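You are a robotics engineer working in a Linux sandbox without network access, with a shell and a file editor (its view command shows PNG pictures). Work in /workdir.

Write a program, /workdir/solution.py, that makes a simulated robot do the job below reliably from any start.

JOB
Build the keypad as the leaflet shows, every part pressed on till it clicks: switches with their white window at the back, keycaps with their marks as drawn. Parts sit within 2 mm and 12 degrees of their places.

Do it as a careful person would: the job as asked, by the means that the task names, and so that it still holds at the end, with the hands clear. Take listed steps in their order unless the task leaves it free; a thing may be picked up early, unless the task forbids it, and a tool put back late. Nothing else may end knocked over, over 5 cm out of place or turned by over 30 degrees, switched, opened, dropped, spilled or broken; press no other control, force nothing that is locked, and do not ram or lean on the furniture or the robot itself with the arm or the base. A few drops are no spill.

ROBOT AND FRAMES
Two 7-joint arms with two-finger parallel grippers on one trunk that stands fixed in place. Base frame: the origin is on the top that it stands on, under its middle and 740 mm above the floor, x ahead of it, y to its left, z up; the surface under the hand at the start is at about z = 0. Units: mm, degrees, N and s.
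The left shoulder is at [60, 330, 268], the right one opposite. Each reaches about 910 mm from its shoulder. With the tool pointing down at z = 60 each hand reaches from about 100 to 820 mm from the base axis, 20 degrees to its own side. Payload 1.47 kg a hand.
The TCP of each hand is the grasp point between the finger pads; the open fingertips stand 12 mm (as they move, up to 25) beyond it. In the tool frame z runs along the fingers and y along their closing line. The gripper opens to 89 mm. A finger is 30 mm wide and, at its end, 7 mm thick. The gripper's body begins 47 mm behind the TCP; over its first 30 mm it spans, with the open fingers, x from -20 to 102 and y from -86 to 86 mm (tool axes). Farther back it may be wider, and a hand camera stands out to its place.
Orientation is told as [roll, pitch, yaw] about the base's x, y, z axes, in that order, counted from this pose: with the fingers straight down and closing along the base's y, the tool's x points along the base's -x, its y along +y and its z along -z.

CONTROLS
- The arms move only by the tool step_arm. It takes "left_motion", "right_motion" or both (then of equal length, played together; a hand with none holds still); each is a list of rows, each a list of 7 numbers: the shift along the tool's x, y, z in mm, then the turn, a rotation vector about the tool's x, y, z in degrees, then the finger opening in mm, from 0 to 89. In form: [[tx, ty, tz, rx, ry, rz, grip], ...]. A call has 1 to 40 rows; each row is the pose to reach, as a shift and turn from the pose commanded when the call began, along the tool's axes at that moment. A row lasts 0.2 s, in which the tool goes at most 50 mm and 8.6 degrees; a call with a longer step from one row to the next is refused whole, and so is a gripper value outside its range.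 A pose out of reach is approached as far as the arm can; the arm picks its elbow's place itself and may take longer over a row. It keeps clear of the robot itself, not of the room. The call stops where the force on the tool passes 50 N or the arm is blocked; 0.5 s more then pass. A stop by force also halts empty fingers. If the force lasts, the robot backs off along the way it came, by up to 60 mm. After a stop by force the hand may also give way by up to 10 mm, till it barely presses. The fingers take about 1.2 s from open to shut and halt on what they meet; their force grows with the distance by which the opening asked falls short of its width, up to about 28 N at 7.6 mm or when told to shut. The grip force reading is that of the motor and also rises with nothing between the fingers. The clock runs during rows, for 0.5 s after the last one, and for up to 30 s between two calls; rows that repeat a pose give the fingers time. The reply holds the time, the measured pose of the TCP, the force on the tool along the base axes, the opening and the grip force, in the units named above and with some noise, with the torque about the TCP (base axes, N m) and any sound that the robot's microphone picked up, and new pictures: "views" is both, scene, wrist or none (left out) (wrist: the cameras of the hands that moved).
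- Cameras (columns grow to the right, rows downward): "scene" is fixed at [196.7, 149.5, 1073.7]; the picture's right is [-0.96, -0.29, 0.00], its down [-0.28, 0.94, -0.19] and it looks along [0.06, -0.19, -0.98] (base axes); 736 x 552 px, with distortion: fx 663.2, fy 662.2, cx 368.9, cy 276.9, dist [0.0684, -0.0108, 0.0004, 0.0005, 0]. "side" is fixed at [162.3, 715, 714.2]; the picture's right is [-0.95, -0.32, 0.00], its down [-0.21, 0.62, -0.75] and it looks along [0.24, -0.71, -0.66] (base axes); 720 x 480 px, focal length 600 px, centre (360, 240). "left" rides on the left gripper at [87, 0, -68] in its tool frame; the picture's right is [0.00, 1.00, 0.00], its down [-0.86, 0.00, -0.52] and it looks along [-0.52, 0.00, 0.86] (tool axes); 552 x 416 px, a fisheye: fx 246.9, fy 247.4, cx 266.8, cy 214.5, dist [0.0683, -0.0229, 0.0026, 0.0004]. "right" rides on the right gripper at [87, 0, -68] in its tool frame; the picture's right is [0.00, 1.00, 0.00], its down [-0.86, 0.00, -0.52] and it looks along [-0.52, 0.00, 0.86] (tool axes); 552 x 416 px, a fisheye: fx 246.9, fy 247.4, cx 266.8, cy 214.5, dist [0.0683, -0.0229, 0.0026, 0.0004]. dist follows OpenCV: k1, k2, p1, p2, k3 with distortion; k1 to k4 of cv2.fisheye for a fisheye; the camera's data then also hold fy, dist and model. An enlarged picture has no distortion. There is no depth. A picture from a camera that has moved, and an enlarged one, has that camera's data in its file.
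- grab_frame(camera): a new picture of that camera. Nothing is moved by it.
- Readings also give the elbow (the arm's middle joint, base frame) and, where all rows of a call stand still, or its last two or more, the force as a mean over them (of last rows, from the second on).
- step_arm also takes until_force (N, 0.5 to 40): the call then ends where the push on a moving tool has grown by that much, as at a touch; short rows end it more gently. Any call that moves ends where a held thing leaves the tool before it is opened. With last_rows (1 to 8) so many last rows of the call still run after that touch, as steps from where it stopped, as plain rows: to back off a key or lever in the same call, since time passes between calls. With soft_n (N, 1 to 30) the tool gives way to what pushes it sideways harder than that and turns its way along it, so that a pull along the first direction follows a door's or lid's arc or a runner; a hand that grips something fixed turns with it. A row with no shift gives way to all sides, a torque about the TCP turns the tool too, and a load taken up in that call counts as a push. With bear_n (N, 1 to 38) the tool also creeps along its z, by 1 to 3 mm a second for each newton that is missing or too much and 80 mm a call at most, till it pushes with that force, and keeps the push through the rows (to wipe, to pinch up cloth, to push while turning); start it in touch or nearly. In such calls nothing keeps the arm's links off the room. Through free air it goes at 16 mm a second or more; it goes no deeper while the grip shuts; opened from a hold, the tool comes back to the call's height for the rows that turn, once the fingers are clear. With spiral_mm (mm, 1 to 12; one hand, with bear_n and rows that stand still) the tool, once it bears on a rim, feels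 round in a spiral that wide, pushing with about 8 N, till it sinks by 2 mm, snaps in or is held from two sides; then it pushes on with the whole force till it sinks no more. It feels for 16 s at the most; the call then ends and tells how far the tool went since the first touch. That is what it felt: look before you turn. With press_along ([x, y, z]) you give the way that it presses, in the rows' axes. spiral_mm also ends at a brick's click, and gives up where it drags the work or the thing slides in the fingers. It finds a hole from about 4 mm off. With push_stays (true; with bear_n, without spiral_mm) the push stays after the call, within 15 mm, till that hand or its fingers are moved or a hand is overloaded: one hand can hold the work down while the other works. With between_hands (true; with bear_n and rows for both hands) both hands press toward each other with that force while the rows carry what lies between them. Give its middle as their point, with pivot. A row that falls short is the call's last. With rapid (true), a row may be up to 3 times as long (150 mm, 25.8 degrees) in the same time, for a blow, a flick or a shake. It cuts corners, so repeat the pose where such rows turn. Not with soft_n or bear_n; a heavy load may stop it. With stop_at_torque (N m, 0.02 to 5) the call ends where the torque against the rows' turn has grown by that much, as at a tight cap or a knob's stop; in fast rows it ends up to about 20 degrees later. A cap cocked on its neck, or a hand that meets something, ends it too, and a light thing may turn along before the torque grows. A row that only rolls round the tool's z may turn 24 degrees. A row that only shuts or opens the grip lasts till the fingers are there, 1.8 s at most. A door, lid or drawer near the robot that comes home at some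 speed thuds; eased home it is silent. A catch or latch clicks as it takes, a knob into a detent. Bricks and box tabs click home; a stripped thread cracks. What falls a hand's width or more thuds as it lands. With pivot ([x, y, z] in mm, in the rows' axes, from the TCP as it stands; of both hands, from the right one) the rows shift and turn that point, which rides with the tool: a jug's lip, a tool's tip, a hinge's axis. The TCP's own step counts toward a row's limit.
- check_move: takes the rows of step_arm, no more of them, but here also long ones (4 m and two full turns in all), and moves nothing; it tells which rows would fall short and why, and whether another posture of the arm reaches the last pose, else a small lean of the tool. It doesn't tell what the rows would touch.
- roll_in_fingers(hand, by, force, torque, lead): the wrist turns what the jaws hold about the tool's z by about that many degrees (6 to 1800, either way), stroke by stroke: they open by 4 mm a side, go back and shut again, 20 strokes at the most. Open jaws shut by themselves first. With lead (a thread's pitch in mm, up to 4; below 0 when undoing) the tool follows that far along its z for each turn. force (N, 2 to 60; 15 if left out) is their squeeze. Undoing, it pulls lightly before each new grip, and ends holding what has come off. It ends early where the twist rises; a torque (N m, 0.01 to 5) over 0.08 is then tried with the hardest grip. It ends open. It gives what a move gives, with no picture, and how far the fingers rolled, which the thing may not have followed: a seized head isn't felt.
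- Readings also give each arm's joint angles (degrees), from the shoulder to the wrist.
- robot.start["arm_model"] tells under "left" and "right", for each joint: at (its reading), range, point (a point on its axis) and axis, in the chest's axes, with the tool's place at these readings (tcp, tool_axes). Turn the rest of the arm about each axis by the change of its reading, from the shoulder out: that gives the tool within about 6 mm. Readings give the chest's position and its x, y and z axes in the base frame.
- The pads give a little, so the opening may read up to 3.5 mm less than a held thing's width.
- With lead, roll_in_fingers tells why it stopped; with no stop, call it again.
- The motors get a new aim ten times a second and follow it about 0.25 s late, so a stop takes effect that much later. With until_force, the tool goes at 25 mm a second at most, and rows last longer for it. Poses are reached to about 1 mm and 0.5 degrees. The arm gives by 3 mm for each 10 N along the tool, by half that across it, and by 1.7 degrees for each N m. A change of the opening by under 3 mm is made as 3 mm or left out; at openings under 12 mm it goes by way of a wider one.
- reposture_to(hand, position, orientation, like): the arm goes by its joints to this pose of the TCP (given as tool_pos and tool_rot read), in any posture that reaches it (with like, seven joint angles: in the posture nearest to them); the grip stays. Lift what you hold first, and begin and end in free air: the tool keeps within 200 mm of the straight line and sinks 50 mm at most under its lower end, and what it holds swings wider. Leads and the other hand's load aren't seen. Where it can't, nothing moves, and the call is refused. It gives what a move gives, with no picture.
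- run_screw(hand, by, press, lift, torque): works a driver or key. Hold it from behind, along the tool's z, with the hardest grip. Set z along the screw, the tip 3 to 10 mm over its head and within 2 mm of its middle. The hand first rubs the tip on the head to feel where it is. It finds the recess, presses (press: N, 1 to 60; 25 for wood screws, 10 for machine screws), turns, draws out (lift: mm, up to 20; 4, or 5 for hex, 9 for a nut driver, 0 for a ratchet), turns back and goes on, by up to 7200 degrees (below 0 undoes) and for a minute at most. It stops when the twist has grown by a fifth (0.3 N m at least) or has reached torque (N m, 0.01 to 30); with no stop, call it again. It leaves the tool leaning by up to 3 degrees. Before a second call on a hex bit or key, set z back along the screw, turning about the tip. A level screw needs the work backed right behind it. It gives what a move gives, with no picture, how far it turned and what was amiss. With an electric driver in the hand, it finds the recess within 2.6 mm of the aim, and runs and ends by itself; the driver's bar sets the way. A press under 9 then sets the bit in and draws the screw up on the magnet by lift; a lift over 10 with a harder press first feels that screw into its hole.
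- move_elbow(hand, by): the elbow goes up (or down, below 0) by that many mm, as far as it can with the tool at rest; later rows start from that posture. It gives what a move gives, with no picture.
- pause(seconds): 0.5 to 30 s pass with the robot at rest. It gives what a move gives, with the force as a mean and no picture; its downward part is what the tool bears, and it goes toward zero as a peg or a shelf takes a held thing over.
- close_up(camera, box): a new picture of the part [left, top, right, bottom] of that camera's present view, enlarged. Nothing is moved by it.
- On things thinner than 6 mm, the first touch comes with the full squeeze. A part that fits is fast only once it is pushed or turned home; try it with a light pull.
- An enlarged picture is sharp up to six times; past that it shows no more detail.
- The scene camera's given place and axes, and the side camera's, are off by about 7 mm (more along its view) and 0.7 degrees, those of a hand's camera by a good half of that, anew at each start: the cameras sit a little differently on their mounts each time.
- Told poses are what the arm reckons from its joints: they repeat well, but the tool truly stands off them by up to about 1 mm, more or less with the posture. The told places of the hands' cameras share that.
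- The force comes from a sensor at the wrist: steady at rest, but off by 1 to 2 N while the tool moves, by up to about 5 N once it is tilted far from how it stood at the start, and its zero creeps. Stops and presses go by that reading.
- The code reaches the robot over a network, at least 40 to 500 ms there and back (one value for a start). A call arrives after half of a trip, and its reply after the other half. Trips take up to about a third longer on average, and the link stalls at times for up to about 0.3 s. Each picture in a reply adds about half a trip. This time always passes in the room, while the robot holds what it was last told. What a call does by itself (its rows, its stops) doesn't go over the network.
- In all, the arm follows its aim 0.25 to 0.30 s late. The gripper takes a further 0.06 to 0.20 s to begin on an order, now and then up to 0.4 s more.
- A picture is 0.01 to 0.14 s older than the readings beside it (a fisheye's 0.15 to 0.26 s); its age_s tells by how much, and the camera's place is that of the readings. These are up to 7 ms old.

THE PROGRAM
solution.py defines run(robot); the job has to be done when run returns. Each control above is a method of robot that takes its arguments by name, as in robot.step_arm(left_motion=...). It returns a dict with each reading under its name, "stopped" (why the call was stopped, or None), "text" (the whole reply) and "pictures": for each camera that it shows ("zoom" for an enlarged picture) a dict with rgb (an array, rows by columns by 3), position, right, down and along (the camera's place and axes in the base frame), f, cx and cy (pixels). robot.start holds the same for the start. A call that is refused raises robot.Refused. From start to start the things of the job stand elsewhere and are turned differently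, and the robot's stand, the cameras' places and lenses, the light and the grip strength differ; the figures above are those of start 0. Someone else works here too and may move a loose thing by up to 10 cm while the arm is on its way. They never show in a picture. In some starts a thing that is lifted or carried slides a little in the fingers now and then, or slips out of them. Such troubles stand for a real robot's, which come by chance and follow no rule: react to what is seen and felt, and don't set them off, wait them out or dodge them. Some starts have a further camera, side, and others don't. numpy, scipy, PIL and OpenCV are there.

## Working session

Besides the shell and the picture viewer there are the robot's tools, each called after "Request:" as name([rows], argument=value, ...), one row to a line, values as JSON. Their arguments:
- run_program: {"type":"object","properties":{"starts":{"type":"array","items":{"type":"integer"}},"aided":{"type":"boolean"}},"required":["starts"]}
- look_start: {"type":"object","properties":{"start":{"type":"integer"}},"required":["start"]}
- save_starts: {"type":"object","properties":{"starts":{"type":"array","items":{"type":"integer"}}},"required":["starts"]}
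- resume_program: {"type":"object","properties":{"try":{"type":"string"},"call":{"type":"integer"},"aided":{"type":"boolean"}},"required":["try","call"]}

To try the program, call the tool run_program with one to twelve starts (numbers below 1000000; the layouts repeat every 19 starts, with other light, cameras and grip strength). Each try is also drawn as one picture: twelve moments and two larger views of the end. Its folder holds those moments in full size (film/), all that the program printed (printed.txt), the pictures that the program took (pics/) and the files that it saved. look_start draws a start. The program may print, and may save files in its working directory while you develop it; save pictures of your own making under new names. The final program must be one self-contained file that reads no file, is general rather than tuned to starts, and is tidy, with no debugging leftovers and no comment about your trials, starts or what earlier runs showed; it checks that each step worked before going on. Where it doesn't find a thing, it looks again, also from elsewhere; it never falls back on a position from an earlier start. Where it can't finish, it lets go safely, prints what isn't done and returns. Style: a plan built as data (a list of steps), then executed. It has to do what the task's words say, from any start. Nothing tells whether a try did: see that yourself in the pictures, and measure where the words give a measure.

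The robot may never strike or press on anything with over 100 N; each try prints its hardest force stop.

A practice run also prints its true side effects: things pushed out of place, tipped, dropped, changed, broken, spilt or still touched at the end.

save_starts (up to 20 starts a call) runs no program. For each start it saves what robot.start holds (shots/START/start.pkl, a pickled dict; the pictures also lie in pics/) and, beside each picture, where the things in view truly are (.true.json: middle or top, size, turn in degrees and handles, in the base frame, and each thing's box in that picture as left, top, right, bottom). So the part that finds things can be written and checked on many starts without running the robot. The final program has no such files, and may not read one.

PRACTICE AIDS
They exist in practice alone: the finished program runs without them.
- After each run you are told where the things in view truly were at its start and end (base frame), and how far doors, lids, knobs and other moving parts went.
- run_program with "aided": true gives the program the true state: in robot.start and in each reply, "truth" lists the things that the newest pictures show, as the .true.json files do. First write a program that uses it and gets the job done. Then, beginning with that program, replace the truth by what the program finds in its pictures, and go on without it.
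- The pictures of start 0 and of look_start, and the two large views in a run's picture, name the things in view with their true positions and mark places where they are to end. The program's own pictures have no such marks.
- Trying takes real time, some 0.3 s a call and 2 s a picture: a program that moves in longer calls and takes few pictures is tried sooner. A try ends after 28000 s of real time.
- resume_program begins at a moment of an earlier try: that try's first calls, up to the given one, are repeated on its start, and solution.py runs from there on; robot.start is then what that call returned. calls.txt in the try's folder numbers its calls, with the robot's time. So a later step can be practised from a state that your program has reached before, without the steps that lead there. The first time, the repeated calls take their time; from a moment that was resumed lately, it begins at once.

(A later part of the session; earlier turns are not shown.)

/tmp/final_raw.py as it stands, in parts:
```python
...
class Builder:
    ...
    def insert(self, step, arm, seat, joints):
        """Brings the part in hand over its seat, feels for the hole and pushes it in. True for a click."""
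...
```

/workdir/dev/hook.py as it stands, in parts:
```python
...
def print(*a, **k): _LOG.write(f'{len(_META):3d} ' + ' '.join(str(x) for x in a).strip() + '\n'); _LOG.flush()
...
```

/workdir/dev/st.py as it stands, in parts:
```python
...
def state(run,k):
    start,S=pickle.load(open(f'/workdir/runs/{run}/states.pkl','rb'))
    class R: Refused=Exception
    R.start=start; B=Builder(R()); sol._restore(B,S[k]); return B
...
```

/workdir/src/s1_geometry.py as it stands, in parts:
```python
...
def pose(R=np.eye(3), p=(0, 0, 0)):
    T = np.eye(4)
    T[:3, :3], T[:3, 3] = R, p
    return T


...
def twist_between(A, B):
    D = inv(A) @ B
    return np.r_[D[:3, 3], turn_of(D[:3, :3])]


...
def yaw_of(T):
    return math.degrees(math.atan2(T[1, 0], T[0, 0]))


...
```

```bash
cd /workdir; cat src/s7_bench.py; cat dev/st.py; sed -n 1,60p dev/rr.py
```

```text
from s6_arm import *

# ----------------------------------------------------------------------------------------------
# What is known of the bench
# ----------------------------------------------------------------------------------------------

FLOOR = Chart((0, 680), (-720, 720), 1.5)
NEUTRALS = ["white", "pale", "steel", "grey"]
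GUISES = {"steel": NEUTRALS, "white": NEUTRALS, "black": ["black", "grey", "pale"], "mat": [],
          "yellow": ["yellow", "gold", "black"], "cloth": ["cloth", "gold", "red", "black", "yellow"]}


@dataclass(eq=False)
class Part:
    kind: str
    pose: np.ndarray
    merit: float = 1.0
    sureness: float = 0.0  # by how much its marks fit better this way round than any other

    @property
    def shape(self):
        return SHAPES[self.kind]

    @property
    def centre(self):
        return apply(self.pose, self.shape.centre)


def stand_shape(shoulders):
    """The post and the arms' feet, drawn a little too large."""
    feet = [Solid("white", circle(72, 0, at), circle(72, 330, at)) for at in shoulders]
    return Shape(feet + [block("black", 140, 130, 0, 900)], spacing=100)


def footprint(view, points, z, margin):
    """The cells of the floor chart that these points' hull covers, as the view shows it on the level z."""
    cells = (view.on_level(view.pixels(points), z)[:, :2] - FLOOR.corner) / FLOOR.cell
    hull, mask = cv2.convexHull(np.int32(np.rint(cells[:, ::-1]))), np.zeros(FLOOR.xy.shape[:2], np.uint8)
    cv2.fillConvexPoly(mask, hull, 1)
    return cv2.polylines(mask, [hull], True, 1, round(2 * margin / FLOOR.cell)) > 0


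def colour_maps(view, z):
    """The floor chart's cells that the view shows, how much it counts for each, and their likeness to each colour."""
    image, showing = FLOOR.picture(view, z)
    aside = np.linalg.norm(FLOOR.xy[showing] - view.camera[:2, 3], axis=1)
    return showing, np.exp(-0.5 * (aside / 110) ** 2), likeness(image[showing] / view.light)


class Bench:
    """The room round the robot, and the things on the table."""

    def __init__(self):
        self.case, self.fixtures, self.cloths = None, {}, []
        self.loose, self.lumps = [], []  # parts not yet fitted; places where something unknown lies
        self.fitted = []  # parts with their poses in the case's frame
        self.failed_grips, self.falls = [], []  # tool poses; points from which a part has fallen
        self.right, self.left, self.far = -478.0, 478.0, 470.0  # how far the table is known to be free

    def walls(self):
        """Table, walls, the post between the arms and the leaflets that lean at the far side."""
        wide, high = (-1500, 1500), (0, 1500)
        return [span(wide, wide, (-100, 0)), span(wide, (-1500, self.right), high), span(wide, (self.left, 1500), high),
                span((self.far + 220, 1500), wide, high), POST,
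                Box(pose(turn(Y, -60), (self.far, 0, 0)), (270, 3000, 100), (135, 0, -50))]

    def on_case(self):
        return [(part.shape, self.case @ part.pose) for part in self.fitted]

    def assembly(self):
        return [(CASE, self.case), *self.on_case()]

    def keypad(self):
        """The looks of the case with the parts fitted so far."""
        solids, prints = list(CASE.solids), list(CASE.prints)
        for part in self.fitted:
            solids += [Solid(solid.colour, *apply(part.pose, solid.rings)) for solid in part.shape.solids]
            prints += [Print(mark.colour, apply(part.pose, mark.polygon), mark.sign) for mark in part.shape.prints]
        return Shape(solids, prints, spacing=1.5)

    def screens(self):
        """What may hide a part, set a little low so as not to hide one that lies on it."""
        shapes = [*self.fixtures.items(), *self.assembly()]
        return [(shape, shifted(T, -1.5 * Z)) for shape, T in shapes if shape is not MAT]

    def things(self, but=None):
        """Boxes round all that lies on the table, except one part and any cloth that it lies on."""
        if self.case is None or not self.fixtures:
            return [span((130, 700), (-700, 700), (0, 50))]
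        shapes = [*self.fixtures.items(), *self.assembly()]
        shapes += [(part.shape, part.pose) for part in self.loose if part is not but]
        lumps = [Box(pose(p=point), (20, 20, 20)) for point in self.lumps]
        cloths = [box for box in self.cloths if not but or box.distances(but.centre[:, None]) > 45]
        return [box for shape, T in shapes for box in boxes_of(shape.solids, T)] + lumps + cloths

    def level_at(self, point):
        """The height of the surface under that point."""
        surfaces = [*self.fixtures.items(), (CASE, self.case)]
        return max([0.0] + [T[2, 3] for shape, T in surfaces
                            if (np.abs(apply(inv(T), point)[:2]) < shape.corners.max(0)[:2]).all()])

    def is_new(self, part):
        """Whether a part that seems to be seen can be there, beside the large things and the parts already known."""
        known = [other.centre for other in self.loose] + [apply(T, shape.centre) for shape, T in self.on_case()]
        bodies = [boxes_of(shape.solids, T)[0] for shape, T in [*self.fixtures.items(), (CASE, self.case)]]
        beside = [box for box in bodies if part.centre[2] < box.high[2] - 3]
        return (all(np.linalg.norm(part.centre - centre) > 5 for centre in known)
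                and clearance(beside, apply(part.pose, part.shape.corners)) > -3.5)

    def find_case(self, view_sets):
        """True if one of the sets of views shows the case."""
        shape, fits = self.keypad(), [(None, 0.0)]
        for views in filter(None, view_sets):
            T = search_level(views, shape, PLATE_TOP, Chart((110, 560), (-400, 400), 2.0))
            fits.append(best_fit(views, shape, [T, T @ HALF_TURN], WIDE[:9], (9, 9, 1, 0.05, 0.05, 3)))
        T, support = max(fits, key=lambda fit: fit[1])
        if support > 0.3:
            self.case = T
        return support > 0.3

    def find_fixtures(self, views):
        for shape, z in FIXTURES.items():
            T = search_level(views, shape, z, Chart((60, 640), (-600, 600), 2.5), range(-90, 90, 3))
            T = fit_pose(views, shape, T, WIDE[:9], T, (9, 9, 1, 0.05, 0.05, 3))
            if edge_support(views, shape, T, 0.7) > 0.35:
                self.fixtures[shape] = flat_pose(*T[:2, 3], z, yaw_of(T))

    def measure_room(self, views):
        """Takes the table's extent and any cloth on it from the colours; gives the cloth's cells."""
        votes = np.zeros(FLOOR.xy.shape[:2] + (len(HUES),), np.float32)
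        for view in views:
            showing, weight, like = colour_maps(view, 2.0)
            votes[showing] += weight[:, None] * like
        colours = np.where(votes.max(2) > 0, votes.argmax(2), -1)
        free = ndimage.binary_opening(np.isin(colours, [HUES.index("table"), HUES.index("mat")]), iterations=3)
        regions = ndimage.label(free)[0]
        x, y = FLOOR.xy[regions == np.bincount(regions[free]).argmax()].T
        table = FLOOR.xy[ndimage.binary_opening(colours == HUES.index("table"), iterations=3), 1]
        self.right, self.left = np.percentile(table, [0.5, 99.5])
        self.far = float(np.median([x[y == column].max() for column in np.unique(y)[::10]]))
        regions, count = ndimage.label(ndimage.binary_opening(colours == HUES.index("cloth"), iterations=2))
        cloth = np.isin(regions, [k for k in range(1, count + 1) if (regions == k).sum() * FLOOR.cell ** 2 > 1200])
        self.cloths = []
        for area, height in (cloth, 20), (ndimage.binary_erosion(cloth, iterations=14), 45):
            x, y = FLOOR.xy[area].T
            self.cloths += [span((k * 15, k * 15 + 15), (y[x // 15 == k].min(), y[x // 15 == k].max()), (0, height))
                            for k in np.unique(x // 15)]
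        return ndimage.binary_dilation(cloth, iterations=8)

    def strays(self, views, cloth):
        """Points where the views show colours that belong to nothing fixed, with their strengths, strongest first."""
        total, count = np.zeros((2, *FLOOR.xy.shape[:2]))
        for view in views:
            showing, weight, like = colour_maps(view, 13.0)
            areas = [(cloth, GUISES["cloth"]), (showing, ["mat", "table"])]
            areas += [(footprint(view, apply(T, shape.corners), 13.0, 3), HUES) for shape, T in self.on_case()]
            for shape, T in [*self.fixtures.items(), (CASE, self.case)]:
                patches = [(s.colour, s.corners) for s in shape.solids] + [(p.colour, p.polygon) for p in shape.prints]
                areas += [(footprint(view, apply(T, points), 13.0, 3), GUISES[colour]) for colour, points in patches]
            expected = np.zeros(like.shape, bool)
            for area, colours in areas:
                expected |= area[showing, None] & np.isin(HUES, colours)
            odd = np.zeros(showing.shape)
            odd[showing] = 1 - (like * expected).max(1)
            total[showing] += weight * ndimage.grey_opening(odd, 3)[showing]
            count[showing] += weight
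        x, y = np.moveaxis(FLOOR.xy, -1, 0)
        bench = (x < self.far - 10) & (y > self.right + 15) & (y < self.left - 15)
        odd = ndimage.gaussian_filter(bench * total / (count + 0.02), 4.5 / FLOOR.cell)
        peaks = (odd == ndimage.maximum_filter(odd, 11)) & (odd > 0.02)
        points = [np.r_[xy, self.level_at(np.r_[xy, 0]) + 5] for xy in FLOOR.xy[peaks]]
        return sorted(zip(odd[peaks], points), key=lambda peak: -peak[0])
import sys, os, pickle, importlib.util
os.makedirs('/tmp/w',exist_ok=True); os.chdir('/tmp/w'); sys.path.insert(0,'/workdir/dev')
from build import build
build(['/workdir/dev/hook.py'],out='/tmp/w/sol.py'); sys.path.insert(0,'/tmp/w')
import sol, builtins
from sol import *
sol.print=builtins.print; print=builtins.print; sol._CFG.clear()
def state(run,k):
    start,S=pickle.load(open(f'/workdir/runs/{run}/states.pkl','rb'))
    class R: Refused=Exception
    R.start=start; B=Builder(R()); sol._restore(B,S[k]); return B
def desc(g):
    if g is None: return None
    h=g.hold; tip=apply(h,(0,0,fingertip(g.width))); T=g.part.pose@h
    return f"{g.arm.side[0]} {g.part.kind} c{g.cost:.1f} w{g.width:.1f} tip{tip.round(1)} lean{math.degrees(math.acos(-h[2,2])):.0f} ax{'xy'[int(abs(h[1,1])>.7)]} tool{math.degrees(math.acos(-T[2,2])):.0f} J3,5={g.joints[2]:.0f},{g.joints[4]:.0f}"
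if __name__=='__main__':
    B=state(sys.argv[1],int(sys.argv[2])); s=B.todo[0]; P=[p for p in B.bench.loose if p.kind==s.kind]
    print([(p.centre.round(),round(tilt_of(p.pose))) for p in P]); print(desc(plan_pick(B.bench,B.arms,P,B.seats(s)[::2]))); print(desc(plan_clearing(B.bench,B.arms,P[0])))
from data import *
from s9_build import *
def runviews(run):
    M=pickle.load(open(run+'/meta.pkl','rb')); F=sorted(glob.glob(run+'/pics/*zoom.png'),key=lambda f:int(f.split('/')[-1].split('_')[0]))
    def get(k):   # k = number in the log (1-based count of pictures taken)
        m=M[k-1]; l=Lens.__new__(Lens); l.mount=m['mount']; l.mat_colour=m['mat']
        v=View(dict(rgb=np.ascontiguousarray(cv2.imread(F[k-1])[...,::-1]),f=m['f'],cx=m['cx'],cy=m['cy']),m['tool'],l,[(hand_shape(m['gap']),m['tool'])]); v.meta=m; return v
    return M,get
if __name__=='__main__':
    run=sorted(glob.glob('/workdir/runs/'+sys.argv[1]+'*'))[0]; M,get=runviews(run); ks=[int(a) for a in sys.argv[2:]]; ims=[]
    for k in ks:
        v=get(k); m=v.meta; it=[(SHAPES[m['held'][0]],v.tool@m['held'][1])] if m['held'] and m['by']=='measure_held' else []
        ims.append(overlay(v,it))
    mont(ims,min(4,len(ks)),380,False,labels=[f"{k} {M[k-1]['side']} {M[k-1]['by']}" for k in ks])
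```

```bash
cd /workdir; cat src/s6_arm.py
```

```text
from s5_find import *

# ----------------------------------------------------------------------------------------------
# Keeping clear: obstacles are boxes, the robot is a set of balls and points
# ----------------------------------------------------------------------------------------------


class Box:
    """A box of that size round a middle, both along the axes of T."""

    def __init__(self, T, size, middle=(0, 0, 0)):
        self.back, self.half = np.float32(inv(T @ pose(p=middle))), np.float32(size) / 2
        extent = np.abs(T[:3, :3]) @ self.half
        self.low, self.high = apply(T, middle) - extent, apply(T, middle) + extent

    def distances(self, columns):
        """Signed distances of points that are given as three rows of coordinates."""
        out = np.abs(self.back[:3, :3] @ columns + self.back[:3, 3:]) - self.half[:, None]
        return np.sqrt((np.maximum(out, 0) ** 2).sum(0)) + np.minimum(out.max(0), 0)

    def edge_points(self, point, reach):
        """Points 2 mm apart on those stretches of the edges that lie within reach of the point."""
        own, found = apply(self.back, point), [np.zeros((0, 3))]
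        for axis, signs in itertools.product(range(3), itertools.product((-1, 1), repeat=2)):
            low, high = np.clip(own[axis] + np.array([-reach, reach]), -self.half[axis], self.half[axis])
            line = np.tile(np.insert(signs, axis, 0) * self.half, (2 + int((high - low) / 2), 1))
            line[:, axis] = np.linspace(low, high, len(line))
            found.append(line[np.linalg.norm(line - own, axis=1) < reach])
        return apply(inv(self.back), np.vstack(found))


class Column(Box):
    """The upright cylinder within a box."""

    def distances(self, columns):
        x, y, z = self.back[:3, :3] @ columns + self.back[:3, 3:]
        return np.maximum(np.hypot(x, y) - self.half[0], np.abs(z) - self.half[2])


def span(x, y, z):
    """An upright box from its ranges."""
    ranges = np.array([x, y, z], float)
    return Box(pose(), np.ptp(ranges, axis=1), ranges.mean(1))


def boxes_of(solids, T):
    return [Box(T, np.ptp(s.corners, axis=0), (s.corners.min(0) + s.corners.max(0)) / 2) for s in solids]


def clearance(boxes, points, radii=0.0, most=60.0):
    """For each set of points (the last axis but one), the least room between their balls and the boxes."""
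    columns = np.ascontiguousarray(points.reshape(-1, 3).T, np.float32)
    room, reach = np.full(columns.shape[1], np.inf, np.float32), np.max(radii) + most
    low, high = columns.min(1, initial=np.inf) - reach, columns.max(1, initial=-np.inf) + reach
    for box in boxes:
        if (box.low < high).all() and (box.high > low).all():
            near = np.flatnonzero(columns[2] < box.high[2] + reach)
            for axis in 0, 1:
                along = columns[axis, near]
                near = near[(along > box.low[axis] - reach) & (along < box.high[axis] + reach)]
            room[near] = np.minimum(room[near], box.distances(columns[:, near]))
    return np.minimum((room.reshape(points.shape[:-1]) - radii).min(-1), most)


def finger_points(opening):
    """Points on the rims of both fingers' pads, plates and backs, in the tool frame; for one opening or many."""
    pad = [(0, 1.4), (4.5, 1.4), (9, 1.4), (12.2, 1.4), (13.8, 2.2), (14.6, 4), (14.6, 9), (14.6, 15)]
    plate = [(0, 0), (4, 0), (8, 0), (12.2, 0), (14.7, 1.2), (15.9, 3.7), (15.9, 8), (15.9, 13), (15.9, 19), (15.9, 28)]
    rim = [(x, 0, back) for x, back in pad] + [(x, y, back) for x, back in plate for y in (2, 6.9)]
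    rim += [(x, 13.5, back) for x, back in ((0, 12), (4.5, 12), (8.5, 12), (8.5, 20), (8.5, 28))]
    mirrored = [(a * x, y, back, b) for x, y, back in rim for a in (-1, 1) for b in (-1, 1)]
    x, y, back, side = np.unique(mirrored, axis=0).T
    opening = np.asarray(opening, float)[..., None]
    return np.stack(np.broadcast_arrays(x, side * (opening / 2 + y), fingertip(opening) - back), -1)


def finger_room(points, widths, play):
    """For each set of points in the tool frame, their least distance from fingers that open from that width by play."""
    x, y, z = np.moveaxis(np.float32(points), -1, 0)
    x, y, back = np.abs(x), np.abs(y) - np.float32(widths)[:, None] / 2, np.float32(fingertip(widths))[:, None] - z
    rooms = [np.hypot(np.maximum(np.hypot(np.maximum(x + r - wide / 2, 0), np.maximum(short + r - back, 0)) - r, 0),
                      np.maximum(np.maximum(inner - y, y - outer - play), 0))
             for wide, r, inner, outer, short in FINGER]
    return np.min(rooms, (0, 2), initial=np.inf)


def hand_balls(opening):
    """The gripper behind its fingers, with the camera: rows of x, y, z and radius in the tool frame."""
    wide = opening / 2
    balls = [(0, s * y, z, r) for s in (-1, 1)
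             for y, z, r in ((wide + 10, -24, 17), (wide + 27, -38, 14), (0.65 * wide + 46, -48 - 0.4 * wide, 13),
                             (28, -68, 27), (22, -100, 33), (15, -140, 38), (42, -165, 18))]
    balls += [(-48, y, z, 11) for y in (-10, 10) for z in (-88, -118)]
    balls += [(0, 0, -66, 26), (0, 0, -180, 42), (95, 0, -83, 23), (68, 0, -104, 12), (48, 0, -118, 12)]
    return np.array(balls, float)


def placed(poses, points):
    """The points in each of the poses."""
    poses = np.asarray(poses)
    return points @ np.swapaxes(poses[..., :3, :3], -1, -2) + poses[..., None, :3, 3]


# ----------------------------------------------------------------------------------------------
# The arms
# ----------------------------------------------------------------------------------------------

CRUISE = 85.0  # height of the hand's lowest point between places
REST = np.array([0.0, -20, 0, 95, 0, 105, 0])  # the hand high in front of its own shoulder
HIGH = np.array([25.0, -15, 0, 115, 0, 80])  # the first six joints with the hand high over the bench
POST = span((-70, 80), (-60, 60), (0, 1500))  # between the arms
LITTER = span((-1500, 1500), (-1500, 1500), (0, 30))  # where small things may lie unseen
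ARM_ROOM = 10.0  # kept between an arm and the room
# Balls that cover an arm as it points straight up: link, place (ahead of, out from and above the shoulder), radius.
LINKS = np.array([(2, 0, -62, 0, 60), (2, 0, -55, 95, 60), (2, 0, 0, 130, 58), (3, 10, 0, 215, 58), (3, 52, 0, 293, 58),
                  (4, 52, 68, 293, 58), (4, 14, 68, 340, 58), (4, -25, 62, 392, 58), (4, -25, 0, 415, 58),
                  (5, -25, 5, 490, 54), (5, -25, 48, 560, 50), (5, -25, 48, 635, 54),
                  (6, -25, -5, 635, 54), (6, -101, 0, 615, 54), (6, -101, 0, 675, 50)])
LOT = np.random.default_rng(0)


def above(T, extra=0.0):
    """T raised until the fingers and the hand clear what lies on the bench."""
    balls = np.vstack([hand_balls(40), [(0, 0, 10, 20)]])
    lowest = (apply(T, balls[:, :3])[:, 2] - balls[:, 3]).min()
    return shifted(T, Z * (max(0.0, CRUISE - lowest) + extra))


def between(start, end):
    """Postures a few degrees apart on the straight way from one to another."""
    return np.linspace(start, end, 3 + int(np.abs(end - start).max() / 6))[1:]


class Trouble(Exception):
    """A step could not be done as planned; the text says why."""


class Linkage:
    """The kinematics of one arm, counted from the posture with all joints at zero."""

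    def __init__(self, start, side):
        model = start["arm_model"][side]
        chest = pose(np.array(start["chest axes"], float).T, start["chest position"])
        self.limits, self.tool = np.array(model["range"], float), tool_pose(start, side)
        self.points, self.axes = apply(chest, model["point"]), unit(np.array(model["axis"]) @ chest[:3, :3].T)
        self.tool, self.points, self.axes = self.forward(-np.array(model["at"], float))
        self.shoulder = self.points[1]
        self.middles = self.shoulder + LINKS[:, 1:4] * (1, np.sign(self.shoulder[1]), 1)
        self.foot = Column(pose(p=self.shoulder * (1, 1, 0)), (116, 116, 660))

    def motions(self, joints):
        """How each link has moved from the zero posture."""
        steps = np.tile(np.eye(4), (7, 1, 1))
        steps[:, :3, :3] = [turn(axis, angle) for axis, angle in zip(self.axes, joints)]
        steps[:, :3, 3] = self.points - (steps[:, :3, :3] @ self.points[..., None])[..., 0]
        return np.array(list(itertools.accumulate(steps, np.matmul)))

    def forward(self, joints):
        """The tool's pose, and a point and the direction of each joint's axis."""
        links = self.motions(joints)
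        axes = (links[:, :3, :3] @ self.axes[..., None])[..., 0]
        return links[-1] @ self.tool, placed(links, self.points[:, None])[:, 0], axes

    def spare(self, joints):
        """Degrees left to the nearest joint limit."""
        return np.minimum(joints - self.limits[:, 0], self.limits[:, 1] - joints).min(-1)

    def solve(self, T, joints):
        """The posture nearest to these joints that reaches T, or None."""
        joints = np.array(joints, float)
        for _ in range(30):
            now, points, axes = self.forward(joints)
            miss = np.r_[T[:3, 3] - now[:3, 3], 200 * cv2.Rodrigues(T[:3, :3] @ now[:3, :3].T)[0].ravel()]
            if np.linalg.norm(miss) < 0.3:
                return joints if self.spare(joints) > 3 else None
            rates = np.radians(np.c_[np.cross(axes, now[:3, 3] - points), 200 * axes])
            change = rates @ np.linalg.solve(rates.T @ rates + 0.001 * np.eye(6), miss)
            joints += change * min(1.0, 20 / np.abs(change).max())
        return None

    def postures(self, T):
        """Postures that reach T, the plainest first: for each angle of the last joint the others follow."""
        last = np.arange(-168.0, 169.0, 4.0)
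        hand = T[:3, :3] @ self.tool[:3, :3].T @ turns(self.axes[6], -last)
        span_ = apply(T @ inv(self.tool), self.points[6]) + hand @ (self.points[5] - self.points[6]) - self.shoulder
        length, line, across = np.linalg.norm(span_, axis=1), unit(span_), hand @ self.axes[5]
        bends = np.linspace(24.0, 181.0, 80)
        folded = self.points[3] - self.shoulder + turns(self.axes[3], bends) @ (self.points[5] - self.points[3])
        bend = np.interp(-length, -np.linalg.norm(folded, axis=1), bends, left=-90, right=270)
        elbow = turns(self.axes[3], bend)
        own_line = unit(self.points[3] - self.shoulder + elbow @ (self.points[5] - self.points[3]))
        own_forearm = elbow @ self.axes[4]
        lean, skew = (own_line * own_forearm).sum(1), (line * across).sum(1)
        fixed = lean[:, None] * (line - skew[:, None] * across) / (1 - skew[:, None] ** 2 + 1e-9)
        free = 1 - (fixed ** 2).sum(1)
        found = []
        for side, back in itertools.product((1, -1), (1, -1)):
            forearm = fixed + side * np.sqrt(np.abs(free))[:, None] * unit(np.cross(line, across))
            upper = frames(line, forearm) @ np.swapaxes(frames(own_line, own_forearm), 1, 2)
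            wrist = np.swapaxes(upper @ elbow, 1, 2) @ hand
            first = np.arctan2(back * upper[:, 1, 2], back * upper[:, 0, 2])
            third = np.arctan2(back * upper[:, 2, 1], -back * upper[:, 2, 0])
            angles = np.c_[first, back * np.arccos(np.clip(upper[:, 2, 2], -1, 1)), third, np.zeros(len(last)),
                           np.arctan2(-wrist[:, 0, 1], wrist[:, 1, 1]), np.arctan2(-wrist[:, 2, 0], wrist[:, 2, 2]),
                           np.zeros(len(last))]
            joints = np.degrees(angles) * np.round(self.axes[:, 1] + self.axes[:, 2])
            joints[:, 3], joints[:, 6] = bend, last
            found.append(joints[(free > 0) & (self.spare(joints) > 6) & (np.abs(joints[:, 0]) < 135)])
        found = np.vstack(found)
        return found[np.argsort(self.awkwardness(found))]

    def awkwardness(self, joints):
        """Grows as the elbow swings out, the wrist turns over and a joint nears its limit."""
        return np.abs(joints[..., 2]) + 0.3 * np.abs(joints[..., 4]) + 3 * np.maximum(15 - self.spare(joints), 0)

    def balls(self, joints, opening):
        """Balls that cover the arm and the hand: their middles and radii."""
        links = self.motions(joints)
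        hand = np.vstack([hand_balls(opening), [(0, s * (opening / 2 + 4), 8, 22) for s in (-1, 1)]])
        middles = placed(links[LINKS[:, 0] - 1], self.middles[:, None])[:, 0]
        return np.vstack([middles, apply(links[-1] @ self.tool, hand[:, :3])]), np.r_[LINKS[:, 4], hand[:, 3]]


def tool_pose(reading, side):
    R = Rotation.from_euler("xyz", reading[side + "_tool_rot"], degrees=True).as_matrix()
    return pose(R @ DOWN, reading[side + "_tool_pos"])


class Lens:
    """A hand's fisheye camera. Its mount is its pose on the tool: as told at first, then as calibrated."""

    def __init__(self, picture, tool):
        axes = Rotation.from_matrix(np.array([picture["right"], picture["down"], picture["along"]], float).T)
        self.mount = inv(tool) @ pose(axes.as_matrix(), picture["position"])
        self.f, self.dist = np.array([picture["f"], picture["fy"]]), picture["dist"]
        self.middle, self.size = np.array([picture["cx"], picture["cy"]]), np.array(picture["rgb"].shape[1::-1])
        self.mat_colour = None

    def window(self, tool, point, radius):
        """The box of the fisheye picture that holds a ball round that point."""
        q = apply(inv(tool @ self.mount), point)
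        angle = math.atan2(math.hypot(q[0], q[1]), q[2])
        bent = angle * (1 + sum(k * angle ** (2 * n + 2) for n, k in enumerate(self.dist)))
        half = np.clip(self.f[0] * radius / np.linalg.norm(q), 12, self.size[1] / 2 - 1)
        middle = np.clip(self.middle + self.f * bent * unit(q[:2]), half, self.size - 1 - half)
        return [int(round(v)) for v in (*(middle - half), *(middle + half))]


class Arm:
    """One arm with its gripper and camera."""

    def __init__(self, robot, side, room):
        self.robot, self.side, self.room, self.other = robot, side, room, None
        self.linkage = Linkage(robot.start, side)
        self.read(robot.start)
        self.lens = Lens(robot.start.get("pictures", robot.start)[side], self.tool)
        self.aim, self.opening, self.clicks = self.tool, min(self.gap, 89.0), 0
        self.held = None  # the part between the fingers, posed in the tool frame
        self.trail, self.dead_ends = [], []  # the postures on its last way; tool poses to which it found none

    def read(self, reply):
        self.tool, self.joints = tool_pose(reply, self.side), np.array(reply[self.side + "_joint angles"], float)
        self.force = np.array(reply.get(self.side + "_mean force", reply[self.side + "_force"]), float)
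        self.gap = float(reply[self.side + "_finger_gap"])

    def took(self, reply, aim):
        """Takes in a move's reply; true if the move ran to its end."""
        self.read(reply)
        self.clicks += bool(re.search(r"heard.*(snap|click)", reply["text"]))
        self.aim = self.tool if reply["stopped"] or aim is None else aim
        if self.held and (f"({self.side} hand): the held thing left" in reply["text"] or self.gap < 1):
            kind, self.held = self.held.kind, None
            self.room.falls.append(self.tool[:3, 3])
            raise Trouble(f"the {kind} slipped out of the {self.side} hand")
        return not reply["stopped"]

    def follow(self, poses, **options):
        rows = [[*twist_between(self.aim, T).tolist(), float(self.opening)] for T in poses]
        return self.took(self.robot.step_arm(**{self.side + "_motion": rows}, **options), poses[-1])

    def move(self, T, step=30.0, rest=1, **options):
        """Goes straight to T, by that many mm a row; true if nothing stopped it."""
        start, way = self.aim, twist_between(self.aim, T)
        count = min(40 - rest, max(1, math.ceil(max(np.linalg.norm(way[:3]) / step, np.linalg.norm(way[3:]) / 7))))
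        return self.follow([twisted(start, way * (k + 1) / count) for k in range(count)] + [T] * rest, **options)

    def reach(self, T, rest=1):
        """Goes straight to T through what should be free air."""
        if not self.move(T, rest=rest):
            raise Trouble(f"the {self.side} hand was stopped at {self.tool[:3, 3].round()}")

    def settle(self, T, within=0.3, tries=5):
        """Comes as near to T as the joints' steps allow."""
        for _ in range(tries):
            miss = T[:3, 3] - self.tool[:3, 3]
            if np.linalg.norm(miss @ T[:3, :3] * (1, 1, 0.7)) < within:
                return
            self.move(pose(T[:3, :3], self.aim[:3, 3] + miss * (0.6 if np.linalg.norm(miss) < 1 else 1.0)))

    def bear(self, along, newtons, rows, **options):
        """Pushes in that direction with so many newtons, for that many rows."""
        motion = {self.side + "_motion": [[0.0] * 6 + [float(self.opening)]] * rows}
        along = (along @ self.tool[:3, :3]).tolist()
        self.took(self.robot.step_arm(**motion, bear_n=newtons, press_along=along, **options), None)

    def set_fingers(self, opening):
        self.opening = opening
        self.follow([self.aim])

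    def look(self, point, radius, blockers=()):
        """An enlarged picture of the ball round that point."""
        picture = self.robot.close_up(camera=self.side, box=self.lens.window(self.tool, point, radius))
        return View(picture["pictures"]["zoom"], self.tool, self.lens, [(hand_shape(self.gap), self.tool), *blockers])

    def room_at(self, postures, opening, boxes, beside, fingers=True):
        """The least room that these postures leave to the boxes, and to the other arm in the posture beside."""
        middles, radii = zip(*[self.linkage.balls(joints, opening) for joints in postures])
        count = None if fingers else -2
        middles, radii = np.array(middles)[:, :count], radii[0][:count]
        others, sizes = self.other.linkage.balls(beside, self.other.gap)
        gaps = np.linalg.norm(middles[:, :, None] - others[:count], axis=-1) - radii[:, None] - sizes[:count]
        return min(clearance(boxes + [self.other.linkage.foot], middles, radii).min(), gaps.min() - 5,
                   clearance([self.linkage.foot], middles[:, 10:], radii[10:]).min() - 5)

    def posture_for(self, T, opening, plain=False, beside=REST):
        """A posture that reaches T, and above it, with room to spare; or None.

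        A plain one has its elbow up, and the straight way to it from high over the bench is open."""
        walls, postures = self.room.walls(), self.linkage.postures(T)
        if plain:
            postures = postures[(np.abs(postures[:, [0, 2, 4]]) < (100, 35, 110)).all(1)]
        for joints in postures[:48:3]:
            middles, radii = self.linkage.balls(joints, opening)
            if min(self.room_at([joints], opening, walls, beside, fingers=False),
                   clearance(self.room.things(), middles[:len(LINKS)], radii[:len(LINKS)])) > ARM_ROOM:
                raised = self.linkage.solve(above(T), joints)
                if raised is not None and self.room_at([raised], opening, walls, beside, fingers=False) > ARM_ROOM:
                    way = between(np.r_[HIGH, raised[6]], raised)
                    if not plain or self.room_at(way, opening, [POST, LITTER], beside, fingers=False) > ARM_ROOM:
                        return joints
        return None

    def reaches(self, T, joints, beside):
        """Whether a posture near these joints reaches T, and above it, with room to spare."""
        postures = [self.linkage.solve(goal, joints) for goal in (T, above(T))]
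        boxes = self.room.walls() + self.room.things()
        return all(p is not None for p in postures) and self.room_at(postures, self.opening, boxes, beside) > ARM_ROOM

    def route(self, start, end, refusals, at_least):
        """Postures, the last of them end, between which the joints can go straight; or None.

        If the straight way is barred, clear paths grow from both ends toward postures drawn by lot until they meet."""
        boxes, beside = self.room.walls() + self.room.things() + [LITTER], self.other.joints
        least = min(ARM_ROOM, self.room_at([start, end], self.gap, boxes, beside)) - 3

        def clear(a, b):
            return self.room_at(between(a, b), self.gap, boxes, beside) > least

        if least < at_least:
            return None
        if refusals < 2 and clear(start, end):
            return [end]
        high, trees = np.r_[HIGH, (start[6] + end[6]) / 2], ([[start]], [[end]])
        vias = [np.r_[HIGH, angle] for angle in (high[6], start[6], end[6]) if refusals < 4]
        vias += [high + LOT.uniform() ** 0.5 * (near - high) + LOT.normal(0, LOT.uniform(5, 25), 7)
                 for near in ((start + end) / 2, start, end) * 50]
        for via in (via for via in vias if self.linkage.spare(via) > 3):
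            paths = [min(tree, key=lambda path: np.abs(path[-1] - via).sum() + 40 * len(path)) for tree in trees]
            joined = [clear(path[-1], via) for path in paths]
            if all(joined):
                return paths[0][1:] + [via] + paths[1][::-1]
            for tree, path in itertools.compress(zip(trees, paths), joined):
                tree.append(path + [via])
        return None

    def pieces(self, start, end, careful):
        """Postures that cut a swing into pieces in which the tool keeps near a line.

        Where the wrist straightens or turns over they are short, so that the robot has no other way to choose."""
        careful = careful or min(start[5], end[5]) < 25 or max(abs(start[4]), abs(end[4])) > 100
        least = math.ceil(np.abs(end - start).max() / 25 + 0.01) if careful else 1
        for count in range(least, least + 8):
            postures = np.linspace(start, end, 2 * count + 1)
            places = np.array([self.linkage.forward(joints)[0][:3, 3] for joints in postures])
            first, halfway, last = places[:-1:2], places[1::2], places[2::2]
            if (np.linalg.norm((first + last) / 2 - halfway, axis=1).max() < 120
                    and (np.minimum(first, last) - halfway)[:, 2].max() < 25):
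                break
        return postures[2::2]

    def swing(self, end, careful):
        """Moves the joints straight to that posture. False if the robot finds no way, or takes another posture."""
        for joints in self.pieces(self.joints, end, careful):
            T = self.linkage.forward(joints)[0]
            angles = Rotation.from_matrix(T[:3, :3] @ DOWN).as_euler("xyz", degrees=True)
            before = self.joints  # dev
            try:
                reply = self.robot.reposture_to(hand=self.side, position=T[:3, 3].tolist(),
                                                orientation=angles.tolist(), like=joints.tolist())
            except self.robot.Refused:
                print("    refused", self.side, before.round(), joints.round())  # dev
                return False
            if not self.took(reply, T):
                raise Trouble(f"the {self.side} arm was stopped on its way: {reply['stopped']}")
            if np.abs(self.joints - joints).max() > 20: print("    deviates", self.side, before.round(), joints.round(), self.joints.round())  # dev
            if np.abs(self.joints - joints)[3:].max() > 45:
                return False
        return True

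    def rise(self, extra=0.0):
        T = above(self.aim, extra)
        if T[2, 3] > self.aim[2, 3] + 3:
            self.move(T, rest=0)

    def retreat(self):
        """Goes back the way that it last came."""
        trail, self.trail = self.trail, []
        for posture in reversed(trail):
            if not self.swing(posture, True):
                break

    def travel(self, T, joints):
        """Goes through free air to T in about that posture, or to above T if T is low."""
        self.rise()
        refusals = 0
        for attempt, extra in enumerate((0, 60, 130, 0, 60, 0)):
            if attempt == 3:
                self.retreat()
            start = self.linkage.solve(above(self.aim, extra), self.joints) if extra else self.joints
            end = self.linkage.solve(above(T, extra), joints)
            stops = None if start is None or end is None else self.route(start, end, refusals, 3 if extra else -np.inf)
            if stops:
                self.rise(extra)
                trail, self.trail = [self.joints, *stops], []
                if all(self.swing(posture, refusals > 0) for posture in stops):
                    self.trail = trail
                    if extra:
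                        self.reach(above(T), rest=0)
                    return
                refusals += 1
        self.dead_ends.append(T)
        raise Trouble(f"the {self.side} arm finds no clear way to {T[:3, 3].round()}")

    def misgivings(self, T):
        """How often the arm has failed to get to about that pose."""
        return sum(distance < 110 and angle < 40 for distance, angle in (apart(T, other) for other in self.dead_ends))

    @property
    def parked(self):
        return np.abs(REST - self.joints).max() < 3

    def park(self):
        """Gets out of the other arm's way."""
        if not self.parked:
            self.travel(self.linkage.forward(REST)[0], REST)

    def go(self, T, joints, alone=True):
        """Comes to rest at T. If it is to be alone there, the other arm makes way first."""
        if alone:
            self.other.park()
        self.travel(T, joints)
        self.reach(T)

    def look_from(self, places, point, radius, blockers=()):
        """Pictures of the ball round that point from those of the places that it can get to."""
        views = []
        for place in filter(None, places):
            try:
                self.opening = self.opening if self.held else 89.0
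                self.go(*place)
                views.append(self.look(point, radius, blockers))
            except Trouble as trouble:
                print(f"A view is left out: {trouble}.")
        return views

    def vantage(self, point, eyes, near, yaws=None, tilts=(0, 25, -20), radius=10.0):
        """Of the tool poses that put the camera at one of the eyes, the one closest to near, and its posture.

        The view stays free of the fingers for radius degrees round the point."""
        yaws = yaw_of(near) + 180 + np.arange(0, 360, 45) if yaws is None else yaws
        choices = []
        for yaw, tilt in itertools.product(yaws, tilts):
            R = turn(Z, yaw) @ DOWN @ turn(Y, tilt)
            for eye in eyes:
                T = pose(R, eye - R @ self.lens.mount[:3, 3])
                right, down, along = apply(inv(T @ self.lens.mount), point)
                if abs(right) < 0.6 * along and radius - 46 < math.degrees(math.atan2(down, along)) < 12 - radius:
                    distance, angle = apart(T, near)
                    choices.append((distance + 2 * angle + abs(tilt) + 400 * self.misgivings(T), len(choices), T))
        for _, _, T in sorted(choices):
            joints = self.posture_for(T, 89.0, plain=True) if above(T)[2, 3] < T[2, 3] + 25 else None
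            if joints is not None:
                return T, joints
        return None

    def vantages_round(self, point, start=0.0, distance=205.0):
        """Up to three places that show the point from different sides."""
        ways = [turn(Z, start + a) @ turn(Y, b) @ Z for b in (30, 15, 42) for a in range(0, 360, 45)]
        places, used = [], []
        for count, alike, farther in [(8, 0.76, 0)] * 3 + [(16, 0.88, 0)] * 2 + [(24, 0.88, 50)] * 2:
            eyes = [point + (distance + farther) * way for way in ways[:count] if all(way @ u < alike for u in used)]
            found = self.vantage(point, eyes, places[-1][0] if places else self.tool) if len(places) < 3 else None
            if found:
                places.append(found)
                used.append(unit((found[0] @ self.lens.mount)[:3, 3] - point))
        return places
```

```bash
cd /workdir; cat > /tmp/q.py <<'E'
import sys; sys.path.insert(0,'/workdir/dev')
from st import *
import numpy as np
for k in (14,15,16,18,19,21,22):
    B=state('041_start16',k); c=B.bench.case; s=B.todo[0]
    seat=c@pose(p=s.place)
    print(k,c[:3,3].round(1),round(yaw_of(c),1),[(p.kind,twist_between(seat,p.pose).round(1)) for p in B.bench.loose if np.linalg.norm(p.centre-seat[:3,3])<25], len(B.bench.fitted))
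E
python /tmp/q.py; ls runs/041_start16; cat dev/hook.py | head -80; grep -n "held thing left" -r runs/04*/printed.txt runs/038*/printed.txt | wc -l; grep -n "def apart" -A6 src/s1_geometry.py; grep -n "def twins" -A14 src/*.py
```

```text
14 [372.8 -63.3  29.9] 44.2 [] 4
15 [373.4 -63.   29.3] 44.1 [] 4
16 [373.  -63.9  29.7] 44.3 [('switch', array([ 1.8, -0.3,  0.3, -0.1,  0.3,  0.3]))] 4
18 [373.  -63.9  29.7] 44.3 [] 4
19 [363.2 -79.9  30.5] 40.4 [('switch', array([ 1.8, -1.2, -1.1, -0. ,  0.2,  0.2]))] 4
21 [363.2 -79.9  30.5] 40.4 [] 4
22 [355.8 -90.5  34.3] 37.2 [] 4
calls.txt
film
film.png
log.txt
meta.pkl
pics
printed.txt
solution.py
states.pkl
import threading as _th, os as _os
def _dog(seconds):
    t = _th.Timer(seconds, lambda: _os._exit(3)); t.daemon = True; t.start(); return t
np.set_printoptions(suppress=True, linewidth=250, precision=2)
import pickle, time, traceback, sys, json, os
_CFG = {}  # cfg
_CFG = dict(_CFG, **_CFG.get(os.getcwd().split('start')[-1], {}))
_run, _look, _META, _STATES, _CALLS = run, Arm.look, [], [], [0]
def _spy(self, point, radius, blockers=()):
    v = _look(self, point, radius, blockers)
    _META.append(dict(side=self.side, f=v.f, cx=v.middle[0] + .5, cy=v.middle[1] + .5, tool=v.tool, gap=self.gap, mount=self.lens.mount.copy(), mat=self.lens.mat_colour,
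                      point=point, radius=radius, by=sys._getframe(1).f_code.co_name, held=self.held and (self.held.kind, self.held.pose.copy()), case=self.room.case))
    return v
Arm.look = _spy
_took = Arm.took
def _spy2(self, reply, aim):
    odd = [l for l in reply['text'].splitlines() if not re.match(r'stops so far|(left|right)_|(left|right) joints allow|time_s|chest|heard: snap$|head pan|pictures?|$', l)]
    if odd or reply['stopped']: print('REPLY', self.side, round(reply['time_s']), odd, reply[self.side + '_joint angles'] if 'blocked' in str(odd) else '')
    _CALLS[1:] = [reply['time_s']]
    return _took(self, reply, aim)
Arm.took = _spy2
_LOG = open('log.txt', 'w')
def print(*a, **k): _LOG.write(f'{len(_META):3d} ' + ' '.join(str(x) for x in a).strip() + '\n'); _LOG.flush()
class _Robot:
    def __init__(s, robot, start): s.robot, s.start, s.Refused = robot, start, robot.Refused
    def __getattr__(s, k):
        def call(**a):
            r = getattr(s.robot, k)(**a); _CALLS[0] += 1; return r
        return call
def _state(B):
    b = dict(B.bench.__dict__); b['fixtures'] = [B.bench.fixtures.get(k) for k in FIXTURES]; b['cloths'] = [c.__dict__ for c in b['cloths']]
    for k in 'loose', 'fitted': b[k] = [p.__dict__ for p in b[k]]
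    arms = [dict({k: v for k, v in a.__dict__.items() if k not in ('robot', 'room', 'other', 'linkage', 'lens', 'held')}, lens=a.lens.__dict__, held=a.held and a.held.__dict__) for a in B.arms]
    return copy.deepcopy(dict(bench=b, arms=arms, todo=[PLAN.index(s) for s in B.todo], surveys=B.surveys))
def _restore(B, S):
    b = copy.deepcopy(S['bench']); b['fixtures'] = {k: T for k, T in zip(FIXTURES, b['fixtures']) if T is not None}
    def box(d): x = Box.__new__(Box); x.__dict__.update(d); return x
    b['cloths'] = [box(d) for d in b['cloths']]
    for k in 'loose', 'fitted': b[k] = [Part(**d) for d in b[k]]
    B.bench.__dict__.update(b); B.todo = [PLAN[k] for k in S['todo']]; B.surveys = S['surveys']
    for a, d in zip(B.arms, copy.deepcopy(S['arms'])):
        a.lens.__dict__.update(d.pop('lens')); h = d.pop('held'); a.held = h and Part(**h); a.__dict__.update(d)
def _wrap(name):
    f = getattr(Builder, name)
    def g(self, *a):
        _STATES.append(dict(_state(self), at=name, call=_CALLS[0], pic=len(_META))); print('STATE', len(_STATES) - 1, name, 'call', _CALLS[0], 't', _CALLS[1:])
        return f(self, *a)
    setattr(Builder, name, g)
for _n in 'take_stock', 'pick_one', 'insert': _wrap(_n)
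_fit, _N = Builder.fit, [0]
class _Enough(BaseException): pass
def _fit2(self, step):
    _fit(self, step); _N[0] += 1
    if _N[0] >= _CFG.get('steps', 99): raise _Enough
Builder.fit = _fit2
_insert, _RNG, _DROPPED = Builder.insert, np.random.default_rng(int('0' + ''.join(c for c in os.getcwd() if c.isdigit()))), set()
def _insert2(self, step, arm, seat, joints):
    if step.kind in _CFG.get('dropat', {}) and (step.kind, step.place) not in _DROPPED:
        _DROPPED.add((step.kind, step.place)); T = self.bench.case @ pose(p=_CFG['dropat'][step.kind]) @ pose((inv(self.bench.case) @ seat)[:3, :3]) @ inv(arm.held.pose)
        arm.go(T, joints); kind, arm.held = arm.held.kind, None; arm.set_fingers(arm.gap + 6)
        self.bench.falls.append(arm.tool[:3, 3]); raise Trouble(f'TEST let go of the {kind}')
    if (step.kind, step.place) not in _DROPPED and _RNG.uniform() < _CFG.get('drop', 0):
        _DROPPED.add((step.kind, step.place))
        arm.go(above(seat @ inv(arm.held.pose), 10), joints); to = (self.bench.case[:3, 3] - seat[:3, 3]) * _RNG.uniform(0, .8) + _RNG.normal(0, 10, 3)
        arm.reach(shifted(arm.aim, to * (1, 1, 0))); kind, arm.held = arm.held.kind, None; arm.set_fingers(arm.gap + 20)
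        self.bench.falls.append(arm.tool[:3, 3]); raise Trouble(f'TEST let go of the {kind}')
    _DROPPED.add((step.kind, step.place))
    return _insert(self, step, arm, seat, joints)
Builder.insert = _insert2
_mh = Builder.measure_held
def _mh2(self, arm):
    by, key = sys._getframe(1).f_code.co_name, ('any', len(self.todo))
    if by in ('fetch', 'hand_over') and key not in _DROPPED and _RNG.uniform() < _CFG.get('dropany', 0) * (3 if by == 'hand_over' else 1):
        _DROPPED.add(key)
        if by == 'fetch': arm.reach(shifted(arm.aim, (self.bench.case[:3, 3] - arm.aim[:3, 3]) * (1, 1, 0) * _RNG.uniform(0, .35)))
        kind, arm.held = arm.held.kind, None; arm.set_fingers(arm.gap + 20)
        self.bench.falls.append(arm.tool[:3, 3]); raise Trouble(f'TEST let go of the {kind} in {by} at {arm.tool[:3, 3].round()}')
    return _mh(self, arm)
Builder.measure_held = _mh2
_init = Builder.__init__
0
79:def apart(A, B):
80-    """Distance and angle between two poses."""
81-    cos = (np.trace(A[:3, :3].T @ B[:3, :3]) - 1) / 2
82-    return np.linalg.norm(A[:3, 3] - B[:3, 3]), math.degrees(math.acos(np.clip(cos, -1, 1)))
83-
84-
85-def yaw_of(T):
src/s5_find.py:228:def twins(kind):
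src/s5_find.py-229-    """Turns that leave a part as it is, marks and all."""
src/s5_find.py-230-    return symmetries(kind)[::{"knob": 3, "blue cap": 2}.get(kind, 4)]
src/s5_find.py-231-
src/s5_find.py-232-
src/s5_find.py-233-def colour_support(views, shape, T):
src/s5_find.py-234-    """How much of the shape's visible surface has the colour that it should have."""
src/s5_find.py-235-    found = expected = 0.0
src/s5_find.py-236-    for view in views:
src/s5_find.py-237-        index, facing = shape.spots_seen_from(apply(inv(T), view.camera[:3, 3]))
src/s5_find.py-238-        points = apply(T, shape.spots[0][index])
src/s5_find.py-239-        facing = facing * view.inside(view.pixels(points)) * view.clear(points)
src/s5_find.py-240-        like = likeness(sample(view.smoothed(1.5)[0], view.pixels(points)[None])[0] / view.light)
src/s5_find.py-241-        found += facing @ like[np.arange(len(index)), [HUES.index(colour) for colour in shape.spots[2][index]]]
src/s5_find.py-242-        expected += facing.sum()
```

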